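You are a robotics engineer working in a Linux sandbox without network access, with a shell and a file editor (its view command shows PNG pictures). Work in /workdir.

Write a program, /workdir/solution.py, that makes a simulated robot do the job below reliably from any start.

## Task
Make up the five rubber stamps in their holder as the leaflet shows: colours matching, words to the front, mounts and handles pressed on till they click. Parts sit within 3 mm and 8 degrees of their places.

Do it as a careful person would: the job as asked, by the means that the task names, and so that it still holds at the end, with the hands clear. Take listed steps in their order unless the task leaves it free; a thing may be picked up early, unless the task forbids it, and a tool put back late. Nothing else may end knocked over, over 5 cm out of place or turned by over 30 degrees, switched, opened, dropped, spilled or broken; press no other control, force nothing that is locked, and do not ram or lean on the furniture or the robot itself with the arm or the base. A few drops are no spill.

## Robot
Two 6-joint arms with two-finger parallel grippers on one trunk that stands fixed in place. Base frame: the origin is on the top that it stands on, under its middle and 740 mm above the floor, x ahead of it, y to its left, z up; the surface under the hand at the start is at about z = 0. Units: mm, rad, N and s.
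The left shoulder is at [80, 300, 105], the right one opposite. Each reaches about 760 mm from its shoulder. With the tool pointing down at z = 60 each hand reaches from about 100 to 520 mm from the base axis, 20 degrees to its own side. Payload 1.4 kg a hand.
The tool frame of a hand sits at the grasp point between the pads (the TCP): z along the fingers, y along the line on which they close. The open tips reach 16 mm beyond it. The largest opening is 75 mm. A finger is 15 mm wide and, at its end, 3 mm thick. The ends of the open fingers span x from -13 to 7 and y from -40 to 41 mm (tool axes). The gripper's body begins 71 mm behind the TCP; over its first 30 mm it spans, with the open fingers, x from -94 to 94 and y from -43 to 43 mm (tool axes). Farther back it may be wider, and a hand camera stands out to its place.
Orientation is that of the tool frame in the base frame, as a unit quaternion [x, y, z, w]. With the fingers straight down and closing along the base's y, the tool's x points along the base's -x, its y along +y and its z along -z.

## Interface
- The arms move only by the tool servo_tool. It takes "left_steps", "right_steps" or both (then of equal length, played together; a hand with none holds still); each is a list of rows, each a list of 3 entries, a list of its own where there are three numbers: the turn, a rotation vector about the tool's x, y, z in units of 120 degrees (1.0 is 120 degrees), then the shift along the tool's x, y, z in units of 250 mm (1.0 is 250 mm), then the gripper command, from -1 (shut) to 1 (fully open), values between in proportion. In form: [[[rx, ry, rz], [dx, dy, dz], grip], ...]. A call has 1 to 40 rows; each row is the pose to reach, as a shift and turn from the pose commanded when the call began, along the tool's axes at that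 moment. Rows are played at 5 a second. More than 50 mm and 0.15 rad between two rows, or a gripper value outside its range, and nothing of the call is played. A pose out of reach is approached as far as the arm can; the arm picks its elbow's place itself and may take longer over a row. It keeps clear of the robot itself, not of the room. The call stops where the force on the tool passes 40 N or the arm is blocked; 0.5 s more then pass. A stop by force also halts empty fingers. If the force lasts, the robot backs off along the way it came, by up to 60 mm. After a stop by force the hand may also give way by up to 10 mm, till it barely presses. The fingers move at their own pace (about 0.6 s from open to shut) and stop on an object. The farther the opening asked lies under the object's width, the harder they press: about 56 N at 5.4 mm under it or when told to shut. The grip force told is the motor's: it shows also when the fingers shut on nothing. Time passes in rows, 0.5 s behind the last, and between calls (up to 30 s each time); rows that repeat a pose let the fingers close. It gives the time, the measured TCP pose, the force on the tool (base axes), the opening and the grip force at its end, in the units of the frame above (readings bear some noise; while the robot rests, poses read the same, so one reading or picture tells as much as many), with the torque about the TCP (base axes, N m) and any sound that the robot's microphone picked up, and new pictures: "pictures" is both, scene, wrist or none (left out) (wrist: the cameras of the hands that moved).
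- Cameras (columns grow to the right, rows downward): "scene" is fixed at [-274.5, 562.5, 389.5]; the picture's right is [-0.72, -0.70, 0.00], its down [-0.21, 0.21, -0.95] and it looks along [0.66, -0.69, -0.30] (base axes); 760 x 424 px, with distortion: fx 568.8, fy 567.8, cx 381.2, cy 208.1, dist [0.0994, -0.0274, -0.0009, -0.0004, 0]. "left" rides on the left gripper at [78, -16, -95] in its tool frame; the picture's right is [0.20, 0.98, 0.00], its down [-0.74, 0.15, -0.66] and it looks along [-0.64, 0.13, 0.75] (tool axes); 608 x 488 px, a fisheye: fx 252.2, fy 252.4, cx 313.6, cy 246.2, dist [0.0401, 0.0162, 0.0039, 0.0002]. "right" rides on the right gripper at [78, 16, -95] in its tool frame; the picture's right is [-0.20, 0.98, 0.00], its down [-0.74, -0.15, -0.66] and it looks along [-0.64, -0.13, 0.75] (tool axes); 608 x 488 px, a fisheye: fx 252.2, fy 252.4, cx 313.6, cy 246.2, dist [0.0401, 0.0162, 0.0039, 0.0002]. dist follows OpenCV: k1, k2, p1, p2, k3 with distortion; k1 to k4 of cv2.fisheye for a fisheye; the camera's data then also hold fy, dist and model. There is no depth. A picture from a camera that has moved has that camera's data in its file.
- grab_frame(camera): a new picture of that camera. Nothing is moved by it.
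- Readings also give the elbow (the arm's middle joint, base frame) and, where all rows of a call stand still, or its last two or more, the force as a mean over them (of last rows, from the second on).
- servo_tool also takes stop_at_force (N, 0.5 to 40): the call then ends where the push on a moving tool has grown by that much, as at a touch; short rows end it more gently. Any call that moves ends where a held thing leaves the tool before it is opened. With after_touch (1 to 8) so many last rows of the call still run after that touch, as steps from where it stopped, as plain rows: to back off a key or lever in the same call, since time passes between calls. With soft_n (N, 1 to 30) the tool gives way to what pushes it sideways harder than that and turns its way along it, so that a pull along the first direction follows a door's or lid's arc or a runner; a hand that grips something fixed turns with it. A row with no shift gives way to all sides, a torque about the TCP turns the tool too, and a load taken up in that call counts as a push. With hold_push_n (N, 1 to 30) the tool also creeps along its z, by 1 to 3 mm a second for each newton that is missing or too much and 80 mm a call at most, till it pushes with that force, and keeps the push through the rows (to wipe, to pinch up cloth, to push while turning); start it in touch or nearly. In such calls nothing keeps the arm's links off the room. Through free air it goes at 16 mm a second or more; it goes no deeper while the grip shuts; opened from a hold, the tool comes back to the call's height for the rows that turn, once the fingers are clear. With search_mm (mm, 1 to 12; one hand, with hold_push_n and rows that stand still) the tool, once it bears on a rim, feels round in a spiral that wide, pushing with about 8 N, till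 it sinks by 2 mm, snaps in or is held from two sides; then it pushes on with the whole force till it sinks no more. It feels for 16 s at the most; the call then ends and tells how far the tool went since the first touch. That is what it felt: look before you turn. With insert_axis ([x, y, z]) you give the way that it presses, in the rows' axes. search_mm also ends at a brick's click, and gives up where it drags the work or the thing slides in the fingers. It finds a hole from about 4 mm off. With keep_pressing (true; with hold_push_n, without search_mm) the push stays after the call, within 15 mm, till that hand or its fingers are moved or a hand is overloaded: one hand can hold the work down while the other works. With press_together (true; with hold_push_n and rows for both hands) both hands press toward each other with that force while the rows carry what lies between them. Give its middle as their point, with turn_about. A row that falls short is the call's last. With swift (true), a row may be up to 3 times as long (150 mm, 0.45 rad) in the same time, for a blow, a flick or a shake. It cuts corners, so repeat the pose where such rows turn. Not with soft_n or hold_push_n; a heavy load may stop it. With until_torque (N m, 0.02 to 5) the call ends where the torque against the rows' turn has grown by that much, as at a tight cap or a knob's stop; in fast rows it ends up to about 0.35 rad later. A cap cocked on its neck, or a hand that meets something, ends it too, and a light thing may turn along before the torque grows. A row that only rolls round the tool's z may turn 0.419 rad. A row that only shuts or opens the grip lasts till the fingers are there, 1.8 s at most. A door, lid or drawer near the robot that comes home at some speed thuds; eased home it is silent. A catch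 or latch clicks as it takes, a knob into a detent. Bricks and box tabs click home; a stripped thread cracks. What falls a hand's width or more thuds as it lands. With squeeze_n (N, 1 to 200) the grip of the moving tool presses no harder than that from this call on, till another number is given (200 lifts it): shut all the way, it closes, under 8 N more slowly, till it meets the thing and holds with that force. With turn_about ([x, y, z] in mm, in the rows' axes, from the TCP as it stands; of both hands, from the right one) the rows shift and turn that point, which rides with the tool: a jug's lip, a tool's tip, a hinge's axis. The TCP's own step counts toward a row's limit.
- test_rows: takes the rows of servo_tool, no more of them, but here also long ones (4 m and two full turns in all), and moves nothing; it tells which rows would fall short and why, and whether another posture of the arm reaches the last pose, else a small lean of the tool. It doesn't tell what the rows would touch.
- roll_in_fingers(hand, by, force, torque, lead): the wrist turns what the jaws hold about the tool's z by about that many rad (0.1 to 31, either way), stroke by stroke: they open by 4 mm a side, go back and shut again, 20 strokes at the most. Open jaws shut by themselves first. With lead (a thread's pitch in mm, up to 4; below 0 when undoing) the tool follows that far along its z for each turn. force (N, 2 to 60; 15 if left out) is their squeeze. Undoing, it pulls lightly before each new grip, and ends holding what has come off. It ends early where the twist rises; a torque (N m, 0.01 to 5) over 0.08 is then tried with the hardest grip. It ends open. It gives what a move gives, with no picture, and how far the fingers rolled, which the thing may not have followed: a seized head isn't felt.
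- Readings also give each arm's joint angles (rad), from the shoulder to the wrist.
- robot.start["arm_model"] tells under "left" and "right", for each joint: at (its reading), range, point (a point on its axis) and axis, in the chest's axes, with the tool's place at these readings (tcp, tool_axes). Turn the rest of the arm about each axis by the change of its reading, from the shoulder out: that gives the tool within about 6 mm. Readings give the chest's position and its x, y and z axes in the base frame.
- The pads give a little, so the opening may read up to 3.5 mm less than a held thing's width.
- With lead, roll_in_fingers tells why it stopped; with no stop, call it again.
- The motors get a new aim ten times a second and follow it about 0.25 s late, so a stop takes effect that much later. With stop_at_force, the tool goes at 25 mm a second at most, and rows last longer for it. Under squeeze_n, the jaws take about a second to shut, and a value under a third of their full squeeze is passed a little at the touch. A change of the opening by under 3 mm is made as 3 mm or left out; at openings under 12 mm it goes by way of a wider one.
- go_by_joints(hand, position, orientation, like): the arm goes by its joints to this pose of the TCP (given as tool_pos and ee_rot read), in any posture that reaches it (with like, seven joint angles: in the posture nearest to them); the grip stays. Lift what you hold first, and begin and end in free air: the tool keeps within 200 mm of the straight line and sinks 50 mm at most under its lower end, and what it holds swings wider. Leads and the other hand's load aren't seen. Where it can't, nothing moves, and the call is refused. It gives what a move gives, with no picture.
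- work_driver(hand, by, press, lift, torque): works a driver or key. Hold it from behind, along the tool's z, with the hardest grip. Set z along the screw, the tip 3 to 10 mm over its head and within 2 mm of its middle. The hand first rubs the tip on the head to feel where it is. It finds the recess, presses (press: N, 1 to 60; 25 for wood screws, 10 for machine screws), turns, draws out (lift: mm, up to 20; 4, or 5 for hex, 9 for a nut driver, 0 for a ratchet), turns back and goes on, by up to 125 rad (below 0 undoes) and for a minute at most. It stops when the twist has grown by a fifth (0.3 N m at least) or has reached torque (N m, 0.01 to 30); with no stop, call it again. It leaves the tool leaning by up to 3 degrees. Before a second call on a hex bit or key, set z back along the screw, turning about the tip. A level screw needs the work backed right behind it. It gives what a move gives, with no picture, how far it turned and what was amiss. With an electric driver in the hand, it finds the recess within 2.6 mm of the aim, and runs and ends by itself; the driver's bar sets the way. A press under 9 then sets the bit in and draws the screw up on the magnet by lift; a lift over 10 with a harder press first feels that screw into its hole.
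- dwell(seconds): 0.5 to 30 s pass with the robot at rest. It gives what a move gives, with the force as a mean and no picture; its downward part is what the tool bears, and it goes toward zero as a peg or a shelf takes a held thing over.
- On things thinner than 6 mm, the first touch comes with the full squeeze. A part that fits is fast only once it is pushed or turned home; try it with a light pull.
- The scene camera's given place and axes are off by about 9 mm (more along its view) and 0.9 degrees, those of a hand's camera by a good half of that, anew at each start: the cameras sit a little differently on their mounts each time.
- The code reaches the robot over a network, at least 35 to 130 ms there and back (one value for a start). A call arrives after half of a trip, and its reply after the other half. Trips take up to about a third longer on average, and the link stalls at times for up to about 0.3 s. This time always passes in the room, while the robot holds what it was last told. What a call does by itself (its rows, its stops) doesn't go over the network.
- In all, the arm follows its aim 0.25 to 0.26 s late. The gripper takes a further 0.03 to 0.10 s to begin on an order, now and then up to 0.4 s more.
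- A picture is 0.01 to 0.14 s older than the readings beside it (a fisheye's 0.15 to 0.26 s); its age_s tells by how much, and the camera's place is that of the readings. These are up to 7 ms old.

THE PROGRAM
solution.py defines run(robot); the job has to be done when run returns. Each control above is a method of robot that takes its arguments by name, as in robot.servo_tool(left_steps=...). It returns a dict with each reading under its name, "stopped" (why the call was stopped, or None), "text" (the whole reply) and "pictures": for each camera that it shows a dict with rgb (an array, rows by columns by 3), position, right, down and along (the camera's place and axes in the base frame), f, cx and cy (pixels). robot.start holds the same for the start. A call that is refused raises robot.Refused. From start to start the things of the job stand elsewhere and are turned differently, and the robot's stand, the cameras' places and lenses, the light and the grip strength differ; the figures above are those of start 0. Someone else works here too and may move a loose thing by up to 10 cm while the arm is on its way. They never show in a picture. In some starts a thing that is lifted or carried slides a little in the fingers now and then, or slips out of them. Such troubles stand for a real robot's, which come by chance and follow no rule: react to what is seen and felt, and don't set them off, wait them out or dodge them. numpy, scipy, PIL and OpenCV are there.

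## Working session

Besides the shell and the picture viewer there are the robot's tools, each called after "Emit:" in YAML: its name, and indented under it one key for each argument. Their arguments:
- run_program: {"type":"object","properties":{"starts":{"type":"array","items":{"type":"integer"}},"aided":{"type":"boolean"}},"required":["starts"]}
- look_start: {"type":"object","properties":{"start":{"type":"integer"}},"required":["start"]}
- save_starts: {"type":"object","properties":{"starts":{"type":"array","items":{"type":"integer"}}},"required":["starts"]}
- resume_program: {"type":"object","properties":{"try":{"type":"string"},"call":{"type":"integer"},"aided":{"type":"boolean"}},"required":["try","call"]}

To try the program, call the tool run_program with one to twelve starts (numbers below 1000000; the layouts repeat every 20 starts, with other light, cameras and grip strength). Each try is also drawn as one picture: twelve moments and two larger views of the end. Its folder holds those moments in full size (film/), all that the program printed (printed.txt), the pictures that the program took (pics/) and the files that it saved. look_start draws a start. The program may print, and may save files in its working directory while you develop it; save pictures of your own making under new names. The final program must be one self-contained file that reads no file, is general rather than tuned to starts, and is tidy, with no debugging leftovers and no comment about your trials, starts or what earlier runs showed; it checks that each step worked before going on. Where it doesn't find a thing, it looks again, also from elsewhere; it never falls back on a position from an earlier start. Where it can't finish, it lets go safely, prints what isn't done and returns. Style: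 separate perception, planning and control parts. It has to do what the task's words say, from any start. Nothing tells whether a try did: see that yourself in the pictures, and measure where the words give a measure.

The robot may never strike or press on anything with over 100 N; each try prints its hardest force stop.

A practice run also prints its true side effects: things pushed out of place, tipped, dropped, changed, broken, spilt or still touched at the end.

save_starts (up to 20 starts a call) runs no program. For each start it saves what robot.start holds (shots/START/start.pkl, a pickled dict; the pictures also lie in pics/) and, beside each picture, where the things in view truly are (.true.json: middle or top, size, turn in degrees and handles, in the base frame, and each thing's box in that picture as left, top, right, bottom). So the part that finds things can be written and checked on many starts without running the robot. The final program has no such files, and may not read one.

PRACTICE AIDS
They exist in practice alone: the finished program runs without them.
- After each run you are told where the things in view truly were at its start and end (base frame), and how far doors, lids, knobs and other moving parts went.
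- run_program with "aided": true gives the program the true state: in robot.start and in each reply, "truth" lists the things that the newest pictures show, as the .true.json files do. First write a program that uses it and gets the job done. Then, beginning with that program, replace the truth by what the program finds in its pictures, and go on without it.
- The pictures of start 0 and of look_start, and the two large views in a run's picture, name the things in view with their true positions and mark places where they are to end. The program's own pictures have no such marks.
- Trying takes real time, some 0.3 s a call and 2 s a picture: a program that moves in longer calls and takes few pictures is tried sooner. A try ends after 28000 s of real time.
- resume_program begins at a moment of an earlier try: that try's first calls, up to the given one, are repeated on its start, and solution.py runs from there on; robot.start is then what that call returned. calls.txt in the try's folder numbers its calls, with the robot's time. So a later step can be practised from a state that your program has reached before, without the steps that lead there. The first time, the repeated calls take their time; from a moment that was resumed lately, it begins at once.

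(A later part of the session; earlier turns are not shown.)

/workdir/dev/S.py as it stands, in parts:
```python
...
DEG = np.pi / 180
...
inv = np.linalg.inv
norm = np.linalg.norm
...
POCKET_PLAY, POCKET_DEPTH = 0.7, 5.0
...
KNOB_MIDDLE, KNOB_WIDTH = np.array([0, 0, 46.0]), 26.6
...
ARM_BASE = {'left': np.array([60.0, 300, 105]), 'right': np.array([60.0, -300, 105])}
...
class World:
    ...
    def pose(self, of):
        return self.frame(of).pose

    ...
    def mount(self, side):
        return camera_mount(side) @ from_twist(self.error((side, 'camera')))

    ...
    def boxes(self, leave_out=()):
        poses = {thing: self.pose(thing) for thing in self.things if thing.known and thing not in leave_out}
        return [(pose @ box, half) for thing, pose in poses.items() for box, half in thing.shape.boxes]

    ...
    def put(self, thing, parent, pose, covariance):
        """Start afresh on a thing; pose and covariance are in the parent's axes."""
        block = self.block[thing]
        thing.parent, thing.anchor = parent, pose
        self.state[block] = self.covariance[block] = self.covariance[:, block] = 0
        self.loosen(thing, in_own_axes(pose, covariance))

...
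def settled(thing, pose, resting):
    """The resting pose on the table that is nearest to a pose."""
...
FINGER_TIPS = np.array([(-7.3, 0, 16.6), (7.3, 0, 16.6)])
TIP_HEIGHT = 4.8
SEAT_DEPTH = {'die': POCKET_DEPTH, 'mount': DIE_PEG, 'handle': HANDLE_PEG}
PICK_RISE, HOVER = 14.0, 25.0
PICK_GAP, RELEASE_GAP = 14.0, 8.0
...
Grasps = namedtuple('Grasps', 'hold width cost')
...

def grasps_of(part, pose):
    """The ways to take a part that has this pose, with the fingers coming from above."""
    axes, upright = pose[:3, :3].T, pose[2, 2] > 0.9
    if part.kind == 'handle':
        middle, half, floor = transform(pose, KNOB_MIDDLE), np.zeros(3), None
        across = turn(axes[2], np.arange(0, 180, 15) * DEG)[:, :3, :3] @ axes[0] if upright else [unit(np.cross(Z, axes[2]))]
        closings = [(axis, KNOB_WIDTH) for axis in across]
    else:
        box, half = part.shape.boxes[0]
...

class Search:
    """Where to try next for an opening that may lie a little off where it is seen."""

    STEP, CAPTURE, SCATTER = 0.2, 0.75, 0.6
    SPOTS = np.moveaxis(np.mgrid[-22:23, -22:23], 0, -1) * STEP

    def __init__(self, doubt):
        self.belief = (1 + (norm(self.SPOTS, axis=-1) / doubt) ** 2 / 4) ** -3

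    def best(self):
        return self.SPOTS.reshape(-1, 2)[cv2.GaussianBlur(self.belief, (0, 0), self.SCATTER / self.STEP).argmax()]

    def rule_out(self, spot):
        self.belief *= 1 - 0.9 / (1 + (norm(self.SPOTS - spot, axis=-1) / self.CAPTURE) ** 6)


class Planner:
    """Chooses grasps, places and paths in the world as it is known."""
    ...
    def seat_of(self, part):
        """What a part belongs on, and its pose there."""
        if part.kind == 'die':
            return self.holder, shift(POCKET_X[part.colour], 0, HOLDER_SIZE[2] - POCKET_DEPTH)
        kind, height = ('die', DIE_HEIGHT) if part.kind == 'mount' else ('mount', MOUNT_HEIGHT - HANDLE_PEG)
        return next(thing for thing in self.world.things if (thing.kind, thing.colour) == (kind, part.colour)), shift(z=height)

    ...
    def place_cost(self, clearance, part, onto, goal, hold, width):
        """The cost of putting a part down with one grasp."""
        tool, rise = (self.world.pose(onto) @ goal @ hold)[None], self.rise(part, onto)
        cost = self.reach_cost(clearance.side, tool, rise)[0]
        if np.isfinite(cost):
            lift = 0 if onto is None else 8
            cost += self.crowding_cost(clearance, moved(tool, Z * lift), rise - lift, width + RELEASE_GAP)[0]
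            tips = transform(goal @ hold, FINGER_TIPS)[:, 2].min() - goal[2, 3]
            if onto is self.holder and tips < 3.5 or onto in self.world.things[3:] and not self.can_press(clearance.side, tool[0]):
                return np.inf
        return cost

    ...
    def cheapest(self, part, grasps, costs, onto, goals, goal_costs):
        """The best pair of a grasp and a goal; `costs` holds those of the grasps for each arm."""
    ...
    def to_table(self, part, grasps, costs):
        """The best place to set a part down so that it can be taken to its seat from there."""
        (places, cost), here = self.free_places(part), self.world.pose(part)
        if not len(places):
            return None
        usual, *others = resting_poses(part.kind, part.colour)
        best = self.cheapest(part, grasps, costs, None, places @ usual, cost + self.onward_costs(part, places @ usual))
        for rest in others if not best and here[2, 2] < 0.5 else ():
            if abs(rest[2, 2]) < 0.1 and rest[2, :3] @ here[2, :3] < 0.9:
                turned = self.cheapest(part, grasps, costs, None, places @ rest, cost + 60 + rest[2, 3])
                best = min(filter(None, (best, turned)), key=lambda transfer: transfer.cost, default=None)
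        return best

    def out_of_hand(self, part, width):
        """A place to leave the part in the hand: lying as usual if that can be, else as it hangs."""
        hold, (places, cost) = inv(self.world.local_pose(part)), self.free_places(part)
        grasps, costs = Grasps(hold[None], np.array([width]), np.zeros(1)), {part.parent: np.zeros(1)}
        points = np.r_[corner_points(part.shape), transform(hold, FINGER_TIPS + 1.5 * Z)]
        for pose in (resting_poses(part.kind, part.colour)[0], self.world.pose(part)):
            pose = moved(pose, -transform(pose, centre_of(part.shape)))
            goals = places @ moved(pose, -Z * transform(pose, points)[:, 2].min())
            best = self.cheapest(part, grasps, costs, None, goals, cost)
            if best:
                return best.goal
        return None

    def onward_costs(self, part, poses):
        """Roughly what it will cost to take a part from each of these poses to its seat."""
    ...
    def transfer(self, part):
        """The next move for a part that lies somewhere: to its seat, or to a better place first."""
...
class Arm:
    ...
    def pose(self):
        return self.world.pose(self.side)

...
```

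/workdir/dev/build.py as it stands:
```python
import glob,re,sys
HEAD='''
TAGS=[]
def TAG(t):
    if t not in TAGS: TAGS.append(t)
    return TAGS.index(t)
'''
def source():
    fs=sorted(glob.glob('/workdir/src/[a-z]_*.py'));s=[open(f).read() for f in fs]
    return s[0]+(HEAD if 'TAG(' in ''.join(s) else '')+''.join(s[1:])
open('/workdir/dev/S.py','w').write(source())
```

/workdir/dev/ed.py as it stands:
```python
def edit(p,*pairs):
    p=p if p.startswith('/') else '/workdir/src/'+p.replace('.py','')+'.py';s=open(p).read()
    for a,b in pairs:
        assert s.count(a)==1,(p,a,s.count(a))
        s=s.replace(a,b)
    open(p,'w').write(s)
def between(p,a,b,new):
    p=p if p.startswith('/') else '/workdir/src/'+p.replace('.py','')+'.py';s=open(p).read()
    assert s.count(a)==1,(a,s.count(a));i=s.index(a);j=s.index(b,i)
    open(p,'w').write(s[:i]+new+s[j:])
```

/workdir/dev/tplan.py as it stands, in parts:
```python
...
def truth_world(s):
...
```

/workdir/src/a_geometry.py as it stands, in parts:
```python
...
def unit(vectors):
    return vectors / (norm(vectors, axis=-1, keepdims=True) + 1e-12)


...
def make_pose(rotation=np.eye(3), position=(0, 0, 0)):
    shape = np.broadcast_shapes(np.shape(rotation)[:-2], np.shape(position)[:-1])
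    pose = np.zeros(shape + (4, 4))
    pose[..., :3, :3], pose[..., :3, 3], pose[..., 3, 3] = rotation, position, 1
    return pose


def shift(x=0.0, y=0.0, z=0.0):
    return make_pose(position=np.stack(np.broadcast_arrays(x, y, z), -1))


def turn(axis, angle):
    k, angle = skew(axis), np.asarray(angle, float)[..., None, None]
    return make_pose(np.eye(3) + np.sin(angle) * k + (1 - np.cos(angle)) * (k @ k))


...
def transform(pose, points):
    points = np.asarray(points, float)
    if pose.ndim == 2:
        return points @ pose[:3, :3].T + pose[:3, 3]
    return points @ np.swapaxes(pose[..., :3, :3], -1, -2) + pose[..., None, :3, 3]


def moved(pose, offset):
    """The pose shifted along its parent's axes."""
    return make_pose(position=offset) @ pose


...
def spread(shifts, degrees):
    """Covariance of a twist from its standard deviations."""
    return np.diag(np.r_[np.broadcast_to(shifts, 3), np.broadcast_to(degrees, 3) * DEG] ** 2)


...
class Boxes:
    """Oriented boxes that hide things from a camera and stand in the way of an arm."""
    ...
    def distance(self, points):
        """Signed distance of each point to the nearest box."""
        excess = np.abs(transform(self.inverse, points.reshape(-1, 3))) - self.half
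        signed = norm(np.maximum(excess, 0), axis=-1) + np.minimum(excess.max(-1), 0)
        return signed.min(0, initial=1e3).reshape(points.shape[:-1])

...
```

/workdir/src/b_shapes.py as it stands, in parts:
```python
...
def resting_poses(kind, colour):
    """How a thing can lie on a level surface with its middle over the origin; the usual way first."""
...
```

View /workdir/pics/m.png

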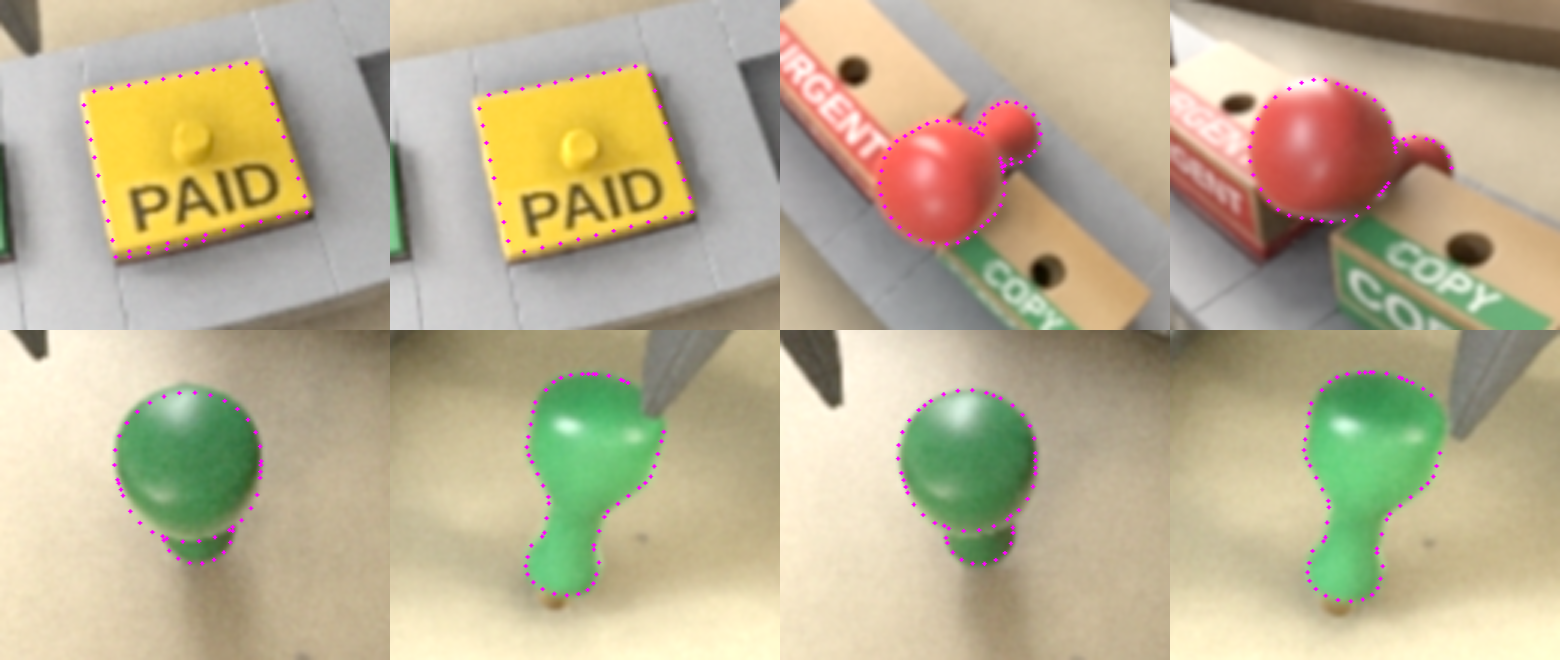

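```bash
cd /workdir/dev; export OMP_NUM_THREADS=1; python - <<'E'
from ed import *
between('g_planning',"def grasps_of(part, pose):","class Search:",'''def knob_grasps(pose):
    """Grasps round the knob of a handle, as tool poses with their widths and costs."""
    axis = pose[:3, 2]
    closings = turn(axis, np.arange(0, 360, 15) * DEG)[:, :3, :3] @ pose[:3, 0] if abs(axis[2]) > 0.9 else np.outer((-1, 1), np.cross(Z, axis))
    for closing, lean, (back, cost) in product(unit(closings), LEANS, ((7, 0), (12, 6))):
        tool = moved(pointing_down(closing) @ turn(Y, -lean * DEG) @ shift(z=-back), transform(pose, KNOB_MIDDLE))
        yield moved(tool, Z * max(TIP_HEIGHT - transform(tool, FINGER_TIPS)[:, 2].min(), 0)), KNOB_WIDTH, cost + 20 * closing[2] ** 2


def block_grasps(part, pose):
    """The same for a die or mount. The fingertips have to stay over the holder when a die is in its pocket."""
    (box, half), axes, upright = part.shape.boxes[0], pose[:3, :3].T, pose[2, 2] > 0.9
    for k, sign in product(np.flatnonzero(np.abs(axes[:, 2]) < 0.6), (-1, 1)):
        straight = pointing_down(sign * axes[k])
        long, tall = sorted({0, 1, 2} - {k}, key=lambda i: abs(axes[i, 2]))
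        # Heights of the fingertips over the part's lower face, and their costs.
        levels = [(TIP_HEIGHT, 0), (half[tall] - 3, 1), (2 * half[tall] - 6, 4)] if half[tall] > 6 else [(POCKET_DEPTH + 0.7, 0), (4, 0)]
        for lean, offset, skew_by, (level, cost) in product(LEANS, (0, -0.35, 0.35, -0.7, 0.7), (0, -18, 18), levels):
            if skew_by and (lean < 30 or not upright) or level < TIP_HEIGHT and upright and abs(lean) < 20:
                continue
            spot = transform(pose, box[:3, 3]) + axes[long] * offset * half[long]
            tool = moved(turn(Z, skew_by * DEG) @ straight @ turn(Y, -lean * DEG) @ shift(z=-11), spot)
            tool[2, 3] += spot[2] - half[tall] + level - transform(tool, FINGER_TIPS)[:, 2].min()
            yield tool, 2 * half[k], cost + 0.05 * level + (offset * half[long] / 7) ** 2 + 12 * bool(skew_by) + 20 * axes[k, 2] ** 2


def pointing_down(closing):
    along = unit(np.cross(closing, -Z))
    return make_pose(np.c_[along, closing, np.cross(along, closing)])


def grasps_of(part, pose):
    """The ways to take a part that has this pose, with the fingers coming from above."""
    tools, widths, costs = map(np.array, zip(*(knob_grasps(pose) if part.kind == 'handle' else block_grasps(part, pose))))
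    return Grasps(inv(pose) @ tools, widths, costs - costs.min())


''')
edit('g_planning',
("TIP_HEIGHT = 4.8\n","TIP_HEIGHT = 4.8\nLEANS = (0, 7, 14, 22, 30, 37, 44, -10, -20, -30, -37, -44)\n"),
("if onto is self.holder and tips < 3.5 or onto in","if onto is self.holder and tips < POCKET_DEPTH or onto in"))
between('g_planning',"        usual, *others = resting_poses(part.kind, part.colour)\n","    def out_of_hand",'''        usual, *others = resting_poses(part.kind, part.colour)
        rolls = turn(Z, np.arange(0, 360, 30 if part.kind == 'handle' and here[2, 2] < -0.9 else 360) * DEG)
        best = self.cheapest(part, grasps, costs, None, ((places @ usual)[:, None] @ rolls).reshape(-1, 4, 4),
                             np.repeat(cost + self.onward_costs(part, places @ usual), len(rolls)))
        # Failing that, it is turned part of the way, or at least brought to where there is room to turn it.
        for rest in () if best else others:
            detour = 60 * (1 - rest[2, 2]) + 100 * (rest[2, :3] @ here[2, :3] > 0.9) + rest[2, 3]
            turned = self.cheapest(part, grasps, costs, None, places @ rest, cost + detour + self.turning_costs(places))
            best = min(filter(None, (best, turned)), key=lambda transfer: transfer.cost, default=None)
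        return best

    @staticmethod
    def turning_costs(places):
        """A hand can lean farthest at a middling distance from its arm's base."""
        return np.min([((norm(places[:, :2, 3] - base[:2], axis=1) - 400) / 40) ** 2 for base in ARM_BASE.values()], axis=0)

''')
edit('g_planning',
('''lying as usual if that can be, else as it hangs."""''','''in a resting pose if that can be, else as it hangs."""'''),
("for pose in (resting_poses(part.kind, part.colour)[0], self.world.pose(part)):","for pose in (*resting_poses(part.kind, part.colour), self.world.pose(part)):"))
E
python build.py; cat > t62.py <<'E'
from tplan import *
import resource
s=int(sys.argv[1]);rng=np.random.default_rng(s);c=spread(1,1)
for name in sys.argv[2:]:
  for k,rest in enumerate(resting_poses(*name.split()[::-1])):
    w,T=truth_world(s);pl=Planner(w);t=T[name];t0=time.time()
    for o in w.things[3:]:
        if o is t: break
        w.put(o,*pl.seat_of(o),c)
    while True:
        p=transform(w.pose(T['holder']),[rng.uniform(-200,200),rng.uniform(-130,130),0])
        if Boxes(w.boxes([t])).distance(p[None]+Z*8)[0]>32: break
    w.put(t,None,shift(*p)@turn(Z,rng.uniform(0,6.3))@rest,c);o=''
    for n in range(6):
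        tf=pl.transfer(t)
        if tf is None: o+='NOPLAN';break
        P=w.pose(t)@tf.hold;G=w.pose(tf.onto)@tf.goal@tf.hold;w.put(t,tf.onto,tf.goal if tf.onto else settled(t,tf.goal,resting_poses(t.kind,t.colour)),c);pl.stagings[t]+=tf.onto is None
        o+='%s%.0f(%.0f/%.0f)%s '%(tf.side[0].upper(),tf.cost,lean(P),lean(G),'' if tf.onto else 'z%.0f'%tf.goal[2,2])
        if tf.onto: break
    print(s,name,k,p[:2].round(),o,'%.0fs'%(time.time()-t0),resource.getrusage(0).ru_maxrss//1000,flush=True)
E
python t62.py 3 'red die' 'green handle' > /tmp/a.txt & python t62.py 12 'blue mount' 'red handle' > /tmp/b.txt; wait; cat /tmp/a.txt /tmp/b.txt
```

```text
Still running in the background as job /tmp/bash_jobs.1000/4d2bb58a6643 (pid 28163).
```

```bash
cat /tmp/a.txt /tmp/b.txt; cat /tmp/bash_jobs.1000/4d2bb58a6643/rc 2>/dev/null; ps aux | grep -E "python" | head; free -m; wc -l /workdir/src/*
```

```text
3 red die 0 [131. -18.] R0(0/0)  1s 120
3 red die 1 [ 140. -220.] R186(20/20)z0 R100(44/46)z0 R91(44/46)z0 R100(44/46)z0 R91(44/46)z0 R100(44/46)z0  248s 156
3 red die 2 [ 147. -176.] L103(37/53)z0 R91(44/46)z0 R100(44/46)z0 R91(44/46)z0 R100(44/46)z0 R91(44/46)z0  287s 157
12 blue mount 0 [134. -71.] R1(7/7)  2s 181
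12 blue mount 1 [ 220. -184.] R103(44/46)z0 R89(44/46)z0 L42(37/53)  74s 191
12 blue mount 2 [155. -89.] L108(37/53)z0 R15(44/46)z1 R0(0/0)  43s 199
12 blue mount 3 [ 485. -149.] R90(44/46)z0 R103(44/46)z0 R88(44/46)z0 R103(44/46)z0 R88(44/46)z0 R103(44/46)z0  132s 199
12 blue mount 4 [ 203. -126.] R89(44/46)z0 R103(44/46)z0 R21(44/46)  94s 199
12 blue mount 5 [378. -94.] R104(37/53)z0 R90(44/46)z0 R103(44/46)z0 R88(44/46)z0 R103(44/46)z0 R88(44/46)z0  126s 199
12 red handle 0 [227. 118.] R21(14/14)z0 R0(0/0)  2s 199
12 red handle 1 [ 171. -111.] R0(0/0)  1s 199
agent    28191  0.0  0.0   4320  2620 ?        S    07:05   0:00 grep -E python
               total        used        free      shared  buff/cache   available
Mem:            3984         643        3099          13         472        3341
Swap:              0           0           0
   129 /workdir/src/a_geometry.py
   285 /workdir/src/b_shapes.py
    83 /workdir/src/c_kinematics.py
   204 /workdir/src/d_world.py
   264 /workdir/src/e_vision.py
   437 /workdir/src/f_perception.py
   440 /workdir/src/g_planning.py
   142 /workdir/src/h_control.py
   329 /workdir/src/i_job.py
  2313 total
```

```bash
cd /workdir; cat src/h_control.py; cat src/i_job.py
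```

```text
# ======================================================================================
# Control: one arm
# ======================================================================================

ROW_TURN, ROW_SHIFT, MAX_ROWS = 120 * DEG, 250.0, 40
JOINT_SLACK = np.array([0.6, 1.0, 0.9, 0.7, 0.5, 0.6]) * DEG


class Setback(Exception):
    """A step did not work out; it may be tried again in another way."""


def read_pose(reply, side):
    return make_pose(Rotation.from_quat(reply[f'{side}_ee_rot']).as_matrix(), reply[f'{side}_tool_pos'])


def line_between(start, end, step, angle=0.1):
    way = to_twist(inv(start) @ end)
    count = int(max(norm(way[:3]) / step, norm(way[3:]) / angle)) + 1
    return start @ from_twist(way * np.linspace(0, 1, count + 1)[1:, None])


class Arm:
    """Moves one arm to true poses, as far as the world knows the arm's errors."""

    def __init__(self, robot, side, world):
        self.robot, self.side, self.world = robot, side, world
        self.opening, self.least_width, self.clicks = MAX_OPENING, None, 0
        self.read(robot.start)
        self.aim = self.reading

    def read(self, reply):
        self.reading = read_pose(reply, self.side)
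        self.joints = inverse(self.side, self.reading)
        self.width = reply[f'{self.side}_gripper_width']
        self.force = np.array(reply[f'{self.side}_ft_force'])
        if reply.get('stopped'):
            self.aim = self.reading
        self.clicks += bool(re.search(r'heard:.*(snap|click)', reply['text']))
        self.world.set_joints(self.side, self.joints)
        if self.least_width is not None and self.width < self.least_width:
            raise Setback('it slipped out of the fingers')

    def pose(self):
        return self.world.pose(self.side)

    def play(self, poses, bearing_on=False):
        """Run through poses, given as they are to read. Returns whether the call was stopped.

        What the arm falls short by is made up in the next move, unless it may be `bearing_on` something.
        """
        poses = [*line_between(self.aim, poses[0], 45, 0.14), *poses[1:]]
        if len(poses) > MAX_ROWS:
            return self.play(poses[:MAX_ROWS], True) or self.play(poses[MAX_ROWS:], bearing_on)
        grip = 2 * self.opening / MAX_OPENING - 1
        rows = [[(twist[3:] / ROW_TURN).tolist(), (twist[:3] / ROW_SHIFT).tolist(), float(grip)]
                for twist in to_twist(inv(self.aim) @ np.array(poses))]
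        try:
            reply = self.robot.servo_tool(**{f'{self.side}_steps': rows})
        except self.robot.Refused as refusal:
            raise Setback(f'a move was refused: {refusal}') from None
        short = re.search(r'out of reach.*?row (\d+)', reply['text'])
        self.aim = poses[-1] if bearing_on and not short else read_pose(reply, self.side)
        self.read(reply)
        if short:
            self.world.barred[self.side].append(inverse(self.side, poses[int(short[1]) - 1]))
            raise Setback('the arm does not get there')
        return bool(reply['stopped'])

    def swing(self, joints):
        """Go to these readings with all joints turning evenly."""
        while True:
            steps = np.linspace(self.joints, joints, 60)
            poses = forward(self.side, steps)
            change = to_twist(inv(poses[:-1]) @ poses[1:])
            count = int(59 * max(norm(change[:, :3], axis=1).max() / 36, norm(change[:, 3:], axis=1).max() / 0.12)) + 2
            if self.play(forward(self.side, np.linspace(self.joints, joints, count + 1)[1:26])):
                raise Setback('the arm met something on its way')
            if count <= 25:
                return

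    def glide(self, pose, step=15.0):
        """Go straight to a true pose."""
        joints = self.world.joints_for(self.side, pose)
        if joint_room(joints) < 0.005:
            raise Setback('a pose is out of reach')
        poses = line_between(self.aim, forward(self.side, joints), step)
        self.play([*poses, poses[-1]])

    def descend(self, pose, start, end, bearing_on=False):
        """Come straight down between two heights over a true pose.

        Every joint backs off first, so that friction and play always leave it on the same side.
        """
        heights = np.r_[start + 5, np.arange(start, end, -1.5), end, end]
        high, *path = self.world.joints_for(self.side, moved(pose, Z * heights[:, None]))
        if joint_room(np.array([high, *path])).min() < 0.005:
            raise Setback('a pose is out of reach')
        back = (high - path[0]) * (0, 1, 1, 1, 0, 0)
        back = np.where(back > 0, 1, -1) * np.maximum(np.abs(back), JOINT_SLACK)
        poses = forward(self.side, np.r_[path[0] + back * np.c_[[1, 1, 2 / 3, 1 / 3]], path])
        clear = moved(self.aim, Z * max(poses[0, 2, 3] - self.aim[2, 3], 0))
        self.play([*line_between(self.aim, clear, 6), *line_between(clear, poses[0], 15), *poses[1:]], bearing_on)

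    def sink(self, pose):
        """Go on down to the height of a true pose without turning back, and return how far above it the tool ends."""
        for _ in range(2):
            drop = self.pose()[2, 3] - pose[2, 3]
            if drop > 0.6:
                poses = line_between(self.aim, moved(self.aim, -Z * min(drop, 6)), 1.0)
                self.play([*poses, poses[-1]], bearing_on=True)
        return self.pose()[2, 3] - pose[2, 3]

    def set_opening(self, opening):
        self.opening = min(opening, MAX_OPENING)
        self.play([self.aim] * 2, bearing_on=True)

    def press(self, point):
        """Push straight down at a point, harder and harder until something clicks, then ease off.

        The joints are springs: each is aimed beyond its place by as much as its share of the load asks.
        """
        rest, force = inverse(self.side, self.aim), 0
        give = give_under_load(self.world.true_frames(self.side, self.joints), point)
        for harder in PRESS_FORCES:
            forces, force = np.r_[np.arange(force + 4, harder, 4), harder, harder, harder], harder
            if self.play(forward(self.side, rest + give * forces[:, None]), bearing_on=True):
                return
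            if self.clicks:
                break
        self.play(forward(self.side, rest + give * np.c_[[2 * force / 3, force / 3, 0, -1, -1]]), bearing_on=True)

    def snapshot(self):
        """A picture from the wrist, once the arm has come to rest."""
        for _ in range(6):
            before = self.reading
            self.read(self.robot.dwell(seconds=0.5))
            if norm(self.reading[:3, 3] - before[:3, 3]) < 0.28:
                break
        return self.robot.grab_frame(camera=self.side)['pictures'][self.side]


# ======================================================================================
# Control: the job
# ======================================================================================

KINDS = ('die', 'mount', 'handle')
# Views over the table: bearing, radius, height and lean of the tool.
SURVEY = {
    'left': [(5, 170, 195, 22), (-30, 170, 195, 22), (-65, 170, 195, 22), (-100, 170, 195, 22), (-135, 170, 195, 22),
             (-60, 190, 260, 38), (10, 190, 260, 38)],
    'right': [(-60, 220, 195, 22), (-28, 220, 195, 22), (4, 220, 195, 22), (36, 220, 195, 22), (68, 220, 195, 22),
              (0, 240, 260, 38)],
}
# For each round of tries at a seat: how far off the opening may be, and the number of tries.
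SEARCH_ROUNDS = ((0.5, 6), (0.9, 9), (1.4, 14))
# A part has gone in when it ends this far under its highest touch, and within these limits of height over its seat.
GONE_IN = {'die': (1.7, 1.5, 2.8), 'mount': (3.5, 3.3, 5.0), 'handle': (3.5, 7.3, 9.0)}


class Job:
    def __init__(self, robot):
        self.world = World(make_things(), {side: inverse(side, read_pose(robot.start, side)) for side in SIDES})
        self.perception, self.planner = Perception(self.world), Planner(self.world)
        self.arms = {side: Arm(robot, side, self.world) for side in SIDES}
        self.holder, self.rack, self.parts = self.perception.holder, self.perception.rack, self.perception.parts
        self.done = set()
        for side, arm in self.arms.items():
            self.perception.take(side, robot.start['pictures'][side], arm.width)

    # ---- getting about ----

    def refresh(self):
        """Return from older pictures to the arms as they stand now."""
        for side, arm in self.arms.items():
            self.world.set_joints(side, arm.joints)

    def swing(self, arm, joints):
        self.refresh()
        route = self.planner.route(arm.side, joints, arm.width) if joint_room(joints) > 0.01 else None
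        if route is None:
            self.world.barred[arm.side].append(joints)
            raise Setback('there is no clear path')
        for joints in route:
            arm.swing(joints)

    def park(self, arm):
        if np.abs(arm.joints - parked_joints(arm.side)).max() > 0.1:
            self.swing(arm, parked_joints(arm.side))

    def travel(self, arm, pose):
        self.park(self.arms[other_side(arm.side)])
        self.swing(arm, self.world.joints_for(arm.side, pose))

    def draw_in(self):
        """Before anything is known of the table, bring both hands in towards their bases."""
        for side, arm in self.arms.items():
            height = max(arm.reading[2, 3], 140)
            arm.swing(inverse(side, polar_pose(side, arm.joints[0] / DEG, PARKED[side][1] + 20, height, 20)))

    # ---- looking ----

    def look(self, arm):
        return self.perception.take(arm.side, arm.snapshot(), arm.width)

    def survey(self, offset=0):
        """Look over the whole table with both wrists for whatever is not known."""
        pictures = []
        for side, arm in self.arms.items():
            self.park(self.arms[other_side(side)])
            for bearing, *rest in SURVEY[side]:
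                with suppress(Setback):
                    self.swing(arm, inverse(side, polar_pose(side, bearing + offset, *rest)))
                    pictures.append(self.look(arm))
        self.perception.survey(pictures)
        self.refresh()

    def view(self, spot, leave_out, tried):
        """Take a close picture of a spot from a side not yet tried."""
        choice = self.planner.viewpoint(spot, leave_out, tried)
        if choice is None:
            raise Setback('there is no place to look from')
        arm = self.arms[choice[0]]
        self.travel(arm, choice[1])
        tried.append(self.world.camera_frame(arm.side).pose[:3, 3])
        return self.look(arm)

    def locate(self, thing):
        """Make sure of where a loose thing lies, looking from more and more places."""
        tried = []
        for attempt in range(6):
            if attempt == 3:
                for other in self.parts:
                    if other is thing or other.colour == thing.colour and not other.sure:
                        self.world.forget(other)
                self.world.forget(self.rack if thing.kind == 'handle' else thing)
            if not thing.known:
                self.survey(-12 * attempt % 30 - 15)
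                continue
            picture = self.view(self.world.middle(thing), self.world.with_riders(thing), tried)
            if self.perception.confirm(thing, picture):
                return
        raise Setback('it is not to be found')

    # ---- taking and setting down ----

    def pick(self, part):
        """Take a part; returns the transfer that it is held for."""
        for _ in range(4):
            if not part.sure:
                self.locate(part)
            transfer, planned_for = self.planner.transfer(part), self.world.pose(part)
            if transfer is None:
                part.sure = False
                raise Setback('no hand can take it')
            arm = self.arms[transfer.side]
            self.travel(arm, approach(planned_for @ transfer.hold, PICK_RISE)[0])
            self.world.unsettle(part, NUDGE * (part.parent is None))
            if self.perception.confirm(part, self.look(arm)):
                change = to_twist(inv(planned_for) @ self.world.pose(part))
                if norm(change[:3]) < 8 and norm(change[3:]) < 8 * DEG:
                    self.grip(arm, part, transfer.hold, transfer.width)
                    self.lift(arm, PICK_RISE)
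                    return transfer
        raise Setback('it is not where it was seen')

    def grip(self, arm, part, hold, width):
        """From hovering over a part, go down round it and shut the fingers."""
        def tool():
            return self.world.pose(part) @ hold

        arm.opening = min(width + PICK_GAP, MAX_OPENING)
        arm.glide(moved(tool(), Z * (PICK_RISE + 4)))
        arm.descend(tool(), PICK_RISE + 2, PICK_RISE - 2)
        if self.perception.follow_all(self.look(arm), [part])[part] < 0:
            part.sure = False
            raise Setback('it has moved')
        arm.descend(tool(), PICK_RISE + 2, PICK_RISE - 2)
        arm.descend(tool(), PICK_RISE + 2, 3, bearing_on=True)
        if arm.sink(tool()) > 2.5:
            part.sure = False
            raise Setback('the fingers did not get round it')
        arm.set_opening(0)
        if not -4 < arm.width - width < 2:
            part.sure = False
            raise Setback('the fingers did not close on it as they should')
        self.world.hand_over(part, arm.side)
        self.world.unsettle(part, GRIP_PLAY)
        self.perception.centre_in_hand(part, hold)
        arm.least_width = arm.width - 6

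    def lift(self, arm, rise):
        hover, above, _ = approach(arm.pose(), rise)
        arm.glide(above, 4)
        arm.glide(hover)

    def let_go(self, arm, part, onto, pose, rise):
        """Open the fingers on a part that rests in a pose, and draw them clear."""
        arm.least_width = None
        self.world.put(part, onto, pose, spread((4, 4, 0.1), (0.1, 0.1, 3)) if onto is None else spread(0.7, 1.5))
        arm.set_opening(arm.width + 1 + RELEASE_GAP)
        self.lift(arm, rise)
        arm.set_opening(MAX_OPENING)

    def check_hold(self, arm, part, onto=None, creep=CREEP):
        """See how a part sits in the fingers now, and where the thing under it is."""
        picture = self.look(arm)
        if self.perception.follow_held(picture, part, creep) < 0:
            raise Setback('it sits askew in the fingers')
        self.world.unsettle(self.holder, NUDGE)
        if self.perception.follow_all(picture, [self.holder], [part])[self.holder] <= 0 and onto is not None:
            self.holder.sure = False
            raise Setback('the holder is not where it was')

    def set_down(self, arm, part, goal):
        """Put the part in the hand on the table."""
        def tool():
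            return goal @ inv(self.world.local_pose(part))

        self.travel(arm, approach(tool(), PICK_RISE)[0])
        with suppress(Setback):
            self.check_hold(arm, part)
        arm.glide(moved(tool(), Z * PICK_RISE))
        arm.descend(tool(), 10, 6)
        arm.descend(tool(), 10, -1.5, bearing_on=True)
        self.let_go(arm, part, None, settled(part, self.world.pose(part), resting_poses(part.kind, part.colour)), PICK_RISE)

    # ---- seating ----

    def seat(self, arm, part, onto, goal):
        """Lower the part in the hand into its pocket, onto its peg or into its hole, by light touches."""
        depth, rim, (drop, lowest, highest) = SEAT_DEPTH[part.kind], 0, GONE_IN[part.kind]

        def tool(spot=(0, 0)):
            return self.world.pose(onto) @ goal @ shift(*spot) @ inv(self.world.local_pose(part))

        def touch(spot):
            arm.descend(tool(spot), depth + 3, -1.5, bearing_on=True)
            return (inv(self.world.pose(onto) @ goal) @ self.world.pose(part))[:3, 3]

        self.travel(arm, approach(tool(), depth + 10)[0])
        self.check_hold(arm, part, onto)
        arm.glide(moved(tool(), Z * (depth + 10)))
        for number, (doubt, tries) in enumerate(SEARCH_ROUNDS):
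            for _ in range(2):
                arm.descend(tool(), depth + 7, depth + 3)
            self.check_hold(arm, part, onto, CREEP * (1 + 50 * number))
            search, drift = Search(doubt), np.zeros(2)
            if part.kind == 'die':
                rim = max(rim, touch((2.2, 2.2))[2])
            for count in range(tries):
                spot = search.best()
                reached = touch(spot - drift)
                if reached[2] < np.clip(rim - drop, lowest, highest):
                    return
                rim = max(rim, reached[2])
                search.rule_out(reached[:2])
                drift += (reached[:2] - spot) / (count + 2)
        raise Setback('it does not go in')

    def check_seated(self, arm, part):
        """Look whether a part sits in its place, from elsewhere if need be."""
        onto, seat = self.planner.seat_of(part)
        picture, tried = self.look(arm), []
        while not self.perception.is_seated(picture, part, seat):
            if len(tried) == 2:
                return False
            picture = self.view(self.world.middle(part), [part], tried)
        return True

    def press_again(self, part):
        """Take a seated part anew from above and press it."""
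        onto, seat = self.planner.seat_of(part)
        grasp = self.planner.in_place(part)
        if grasp is None:
            raise Setback('no hand can press it')
        arm = self.arms[grasp.side]
        self.travel(arm, approach(self.world.pose(part) @ grasp.hold, PICK_RISE)[0])
        self.perception.follow_all(self.look(arm))
        arm.clicks = 0
        self.grip(arm, part, grasp.hold, grasp.width)
        self.finish_part(arm, part, onto, self.world.local_pose_in(part, onto))

    def finish_part(self, arm, part, onto, goal):
        """Press a seated part home, let go of it and check it."""
        if part.kind != 'die':
            with suppress(Setback):
                arm.press(self.world.middle(part))
        clicked = part.kind == 'die' or arm.clicks > 0
        self.let_go(arm, part, onto, goal, SEAT_DEPTH[part.kind] + 10)
        if not self.check_seated(arm, part):
            self.lose(part)
            raise Setback('it is not in its place')
        if clicked:
            self.done.add(part)

    def advance(self, part):
        """Take the next step with a part."""
        if not self.holder.sure:
            self.locate(self.holder)
        if part.parent is self.planner.seat_of(part)[0]:
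            return self.press_again(part)
        transfer = self.pick(part)
        arm = self.arms[transfer.side]
        if transfer.onto is None:
            self.planner.stagings[part] += 1
            return self.set_down(arm, part, transfer.goal)
        arm.clicks = 0
        self.seat(arm, part, transfer.onto, transfer.goal)
        self.finish_part(arm, part, transfer.onto, transfer.goal)

    # ---- when something goes wrong ----

    def lose(self, part):
        """A part has fallen near where it was last; it may lie any way up."""
        spot = self.world.middle(part) * (1, 1, 0)
        self.world.put(part, None, shift(*spot) @ resting_poses(part.kind, part.colour)[0], ON_TABLE)
        part.sure, part.tumbled = False, True

    def recover(self, part):
        """Leave both hands empty, open and clear of things."""
        for arm in self.arms.values():
            if part.parent == arm.side and arm.width > arm.least_width:
                with suppress(Setback):
                    self.rise_clear(arm)
                    goal = self.planner.out_of_hand(part, arm.width)
                    if goal is not None:
                        self.set_down(arm, part, goal)
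            if part.parent == arm.side:
                self.lose(part)
            arm.least_width = None
            if arm.opening < MAX_OPENING:
                arm.set_opening(max(arm.opening, arm.width + RELEASE_GAP))
                self.rise_clear(arm)
                arm.set_opening(MAX_OPENING)

    def rise_clear(self, arm):
        with suppress(Setback):
            self.lift(arm, PICK_RISE)

    def install(self, part):
        setbacks = 0
        for _ in range(10):
            if part in self.done or setbacks == 4:
                return
            try:
                self.advance(part)
            except Setback as setback:
                print(f'{part.name}: {setback}')
                setbacks += 1
                with suppress(Setback):
                    self.recover(part)

    def run(self):
        self.draw_in()
        self.survey()
        for kind in KINDS:
            for _ in range(2):
                for part in self.parts:
                    below = self.planner.seat_of(part)[0]
                    if part.kind == kind and (below is self.holder or below in self.done):
                        self.install(part)
        for arm in self.arms.values():
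            with suppress(Setback):
                self.park(arm)
        missing = [part.name for part in self.parts if part not in self.done]
        print('Not done: ' + ', '.join(missing) if missing else 'All five stamps are made up.')


def run(robot):
    Job(robot).run()
```

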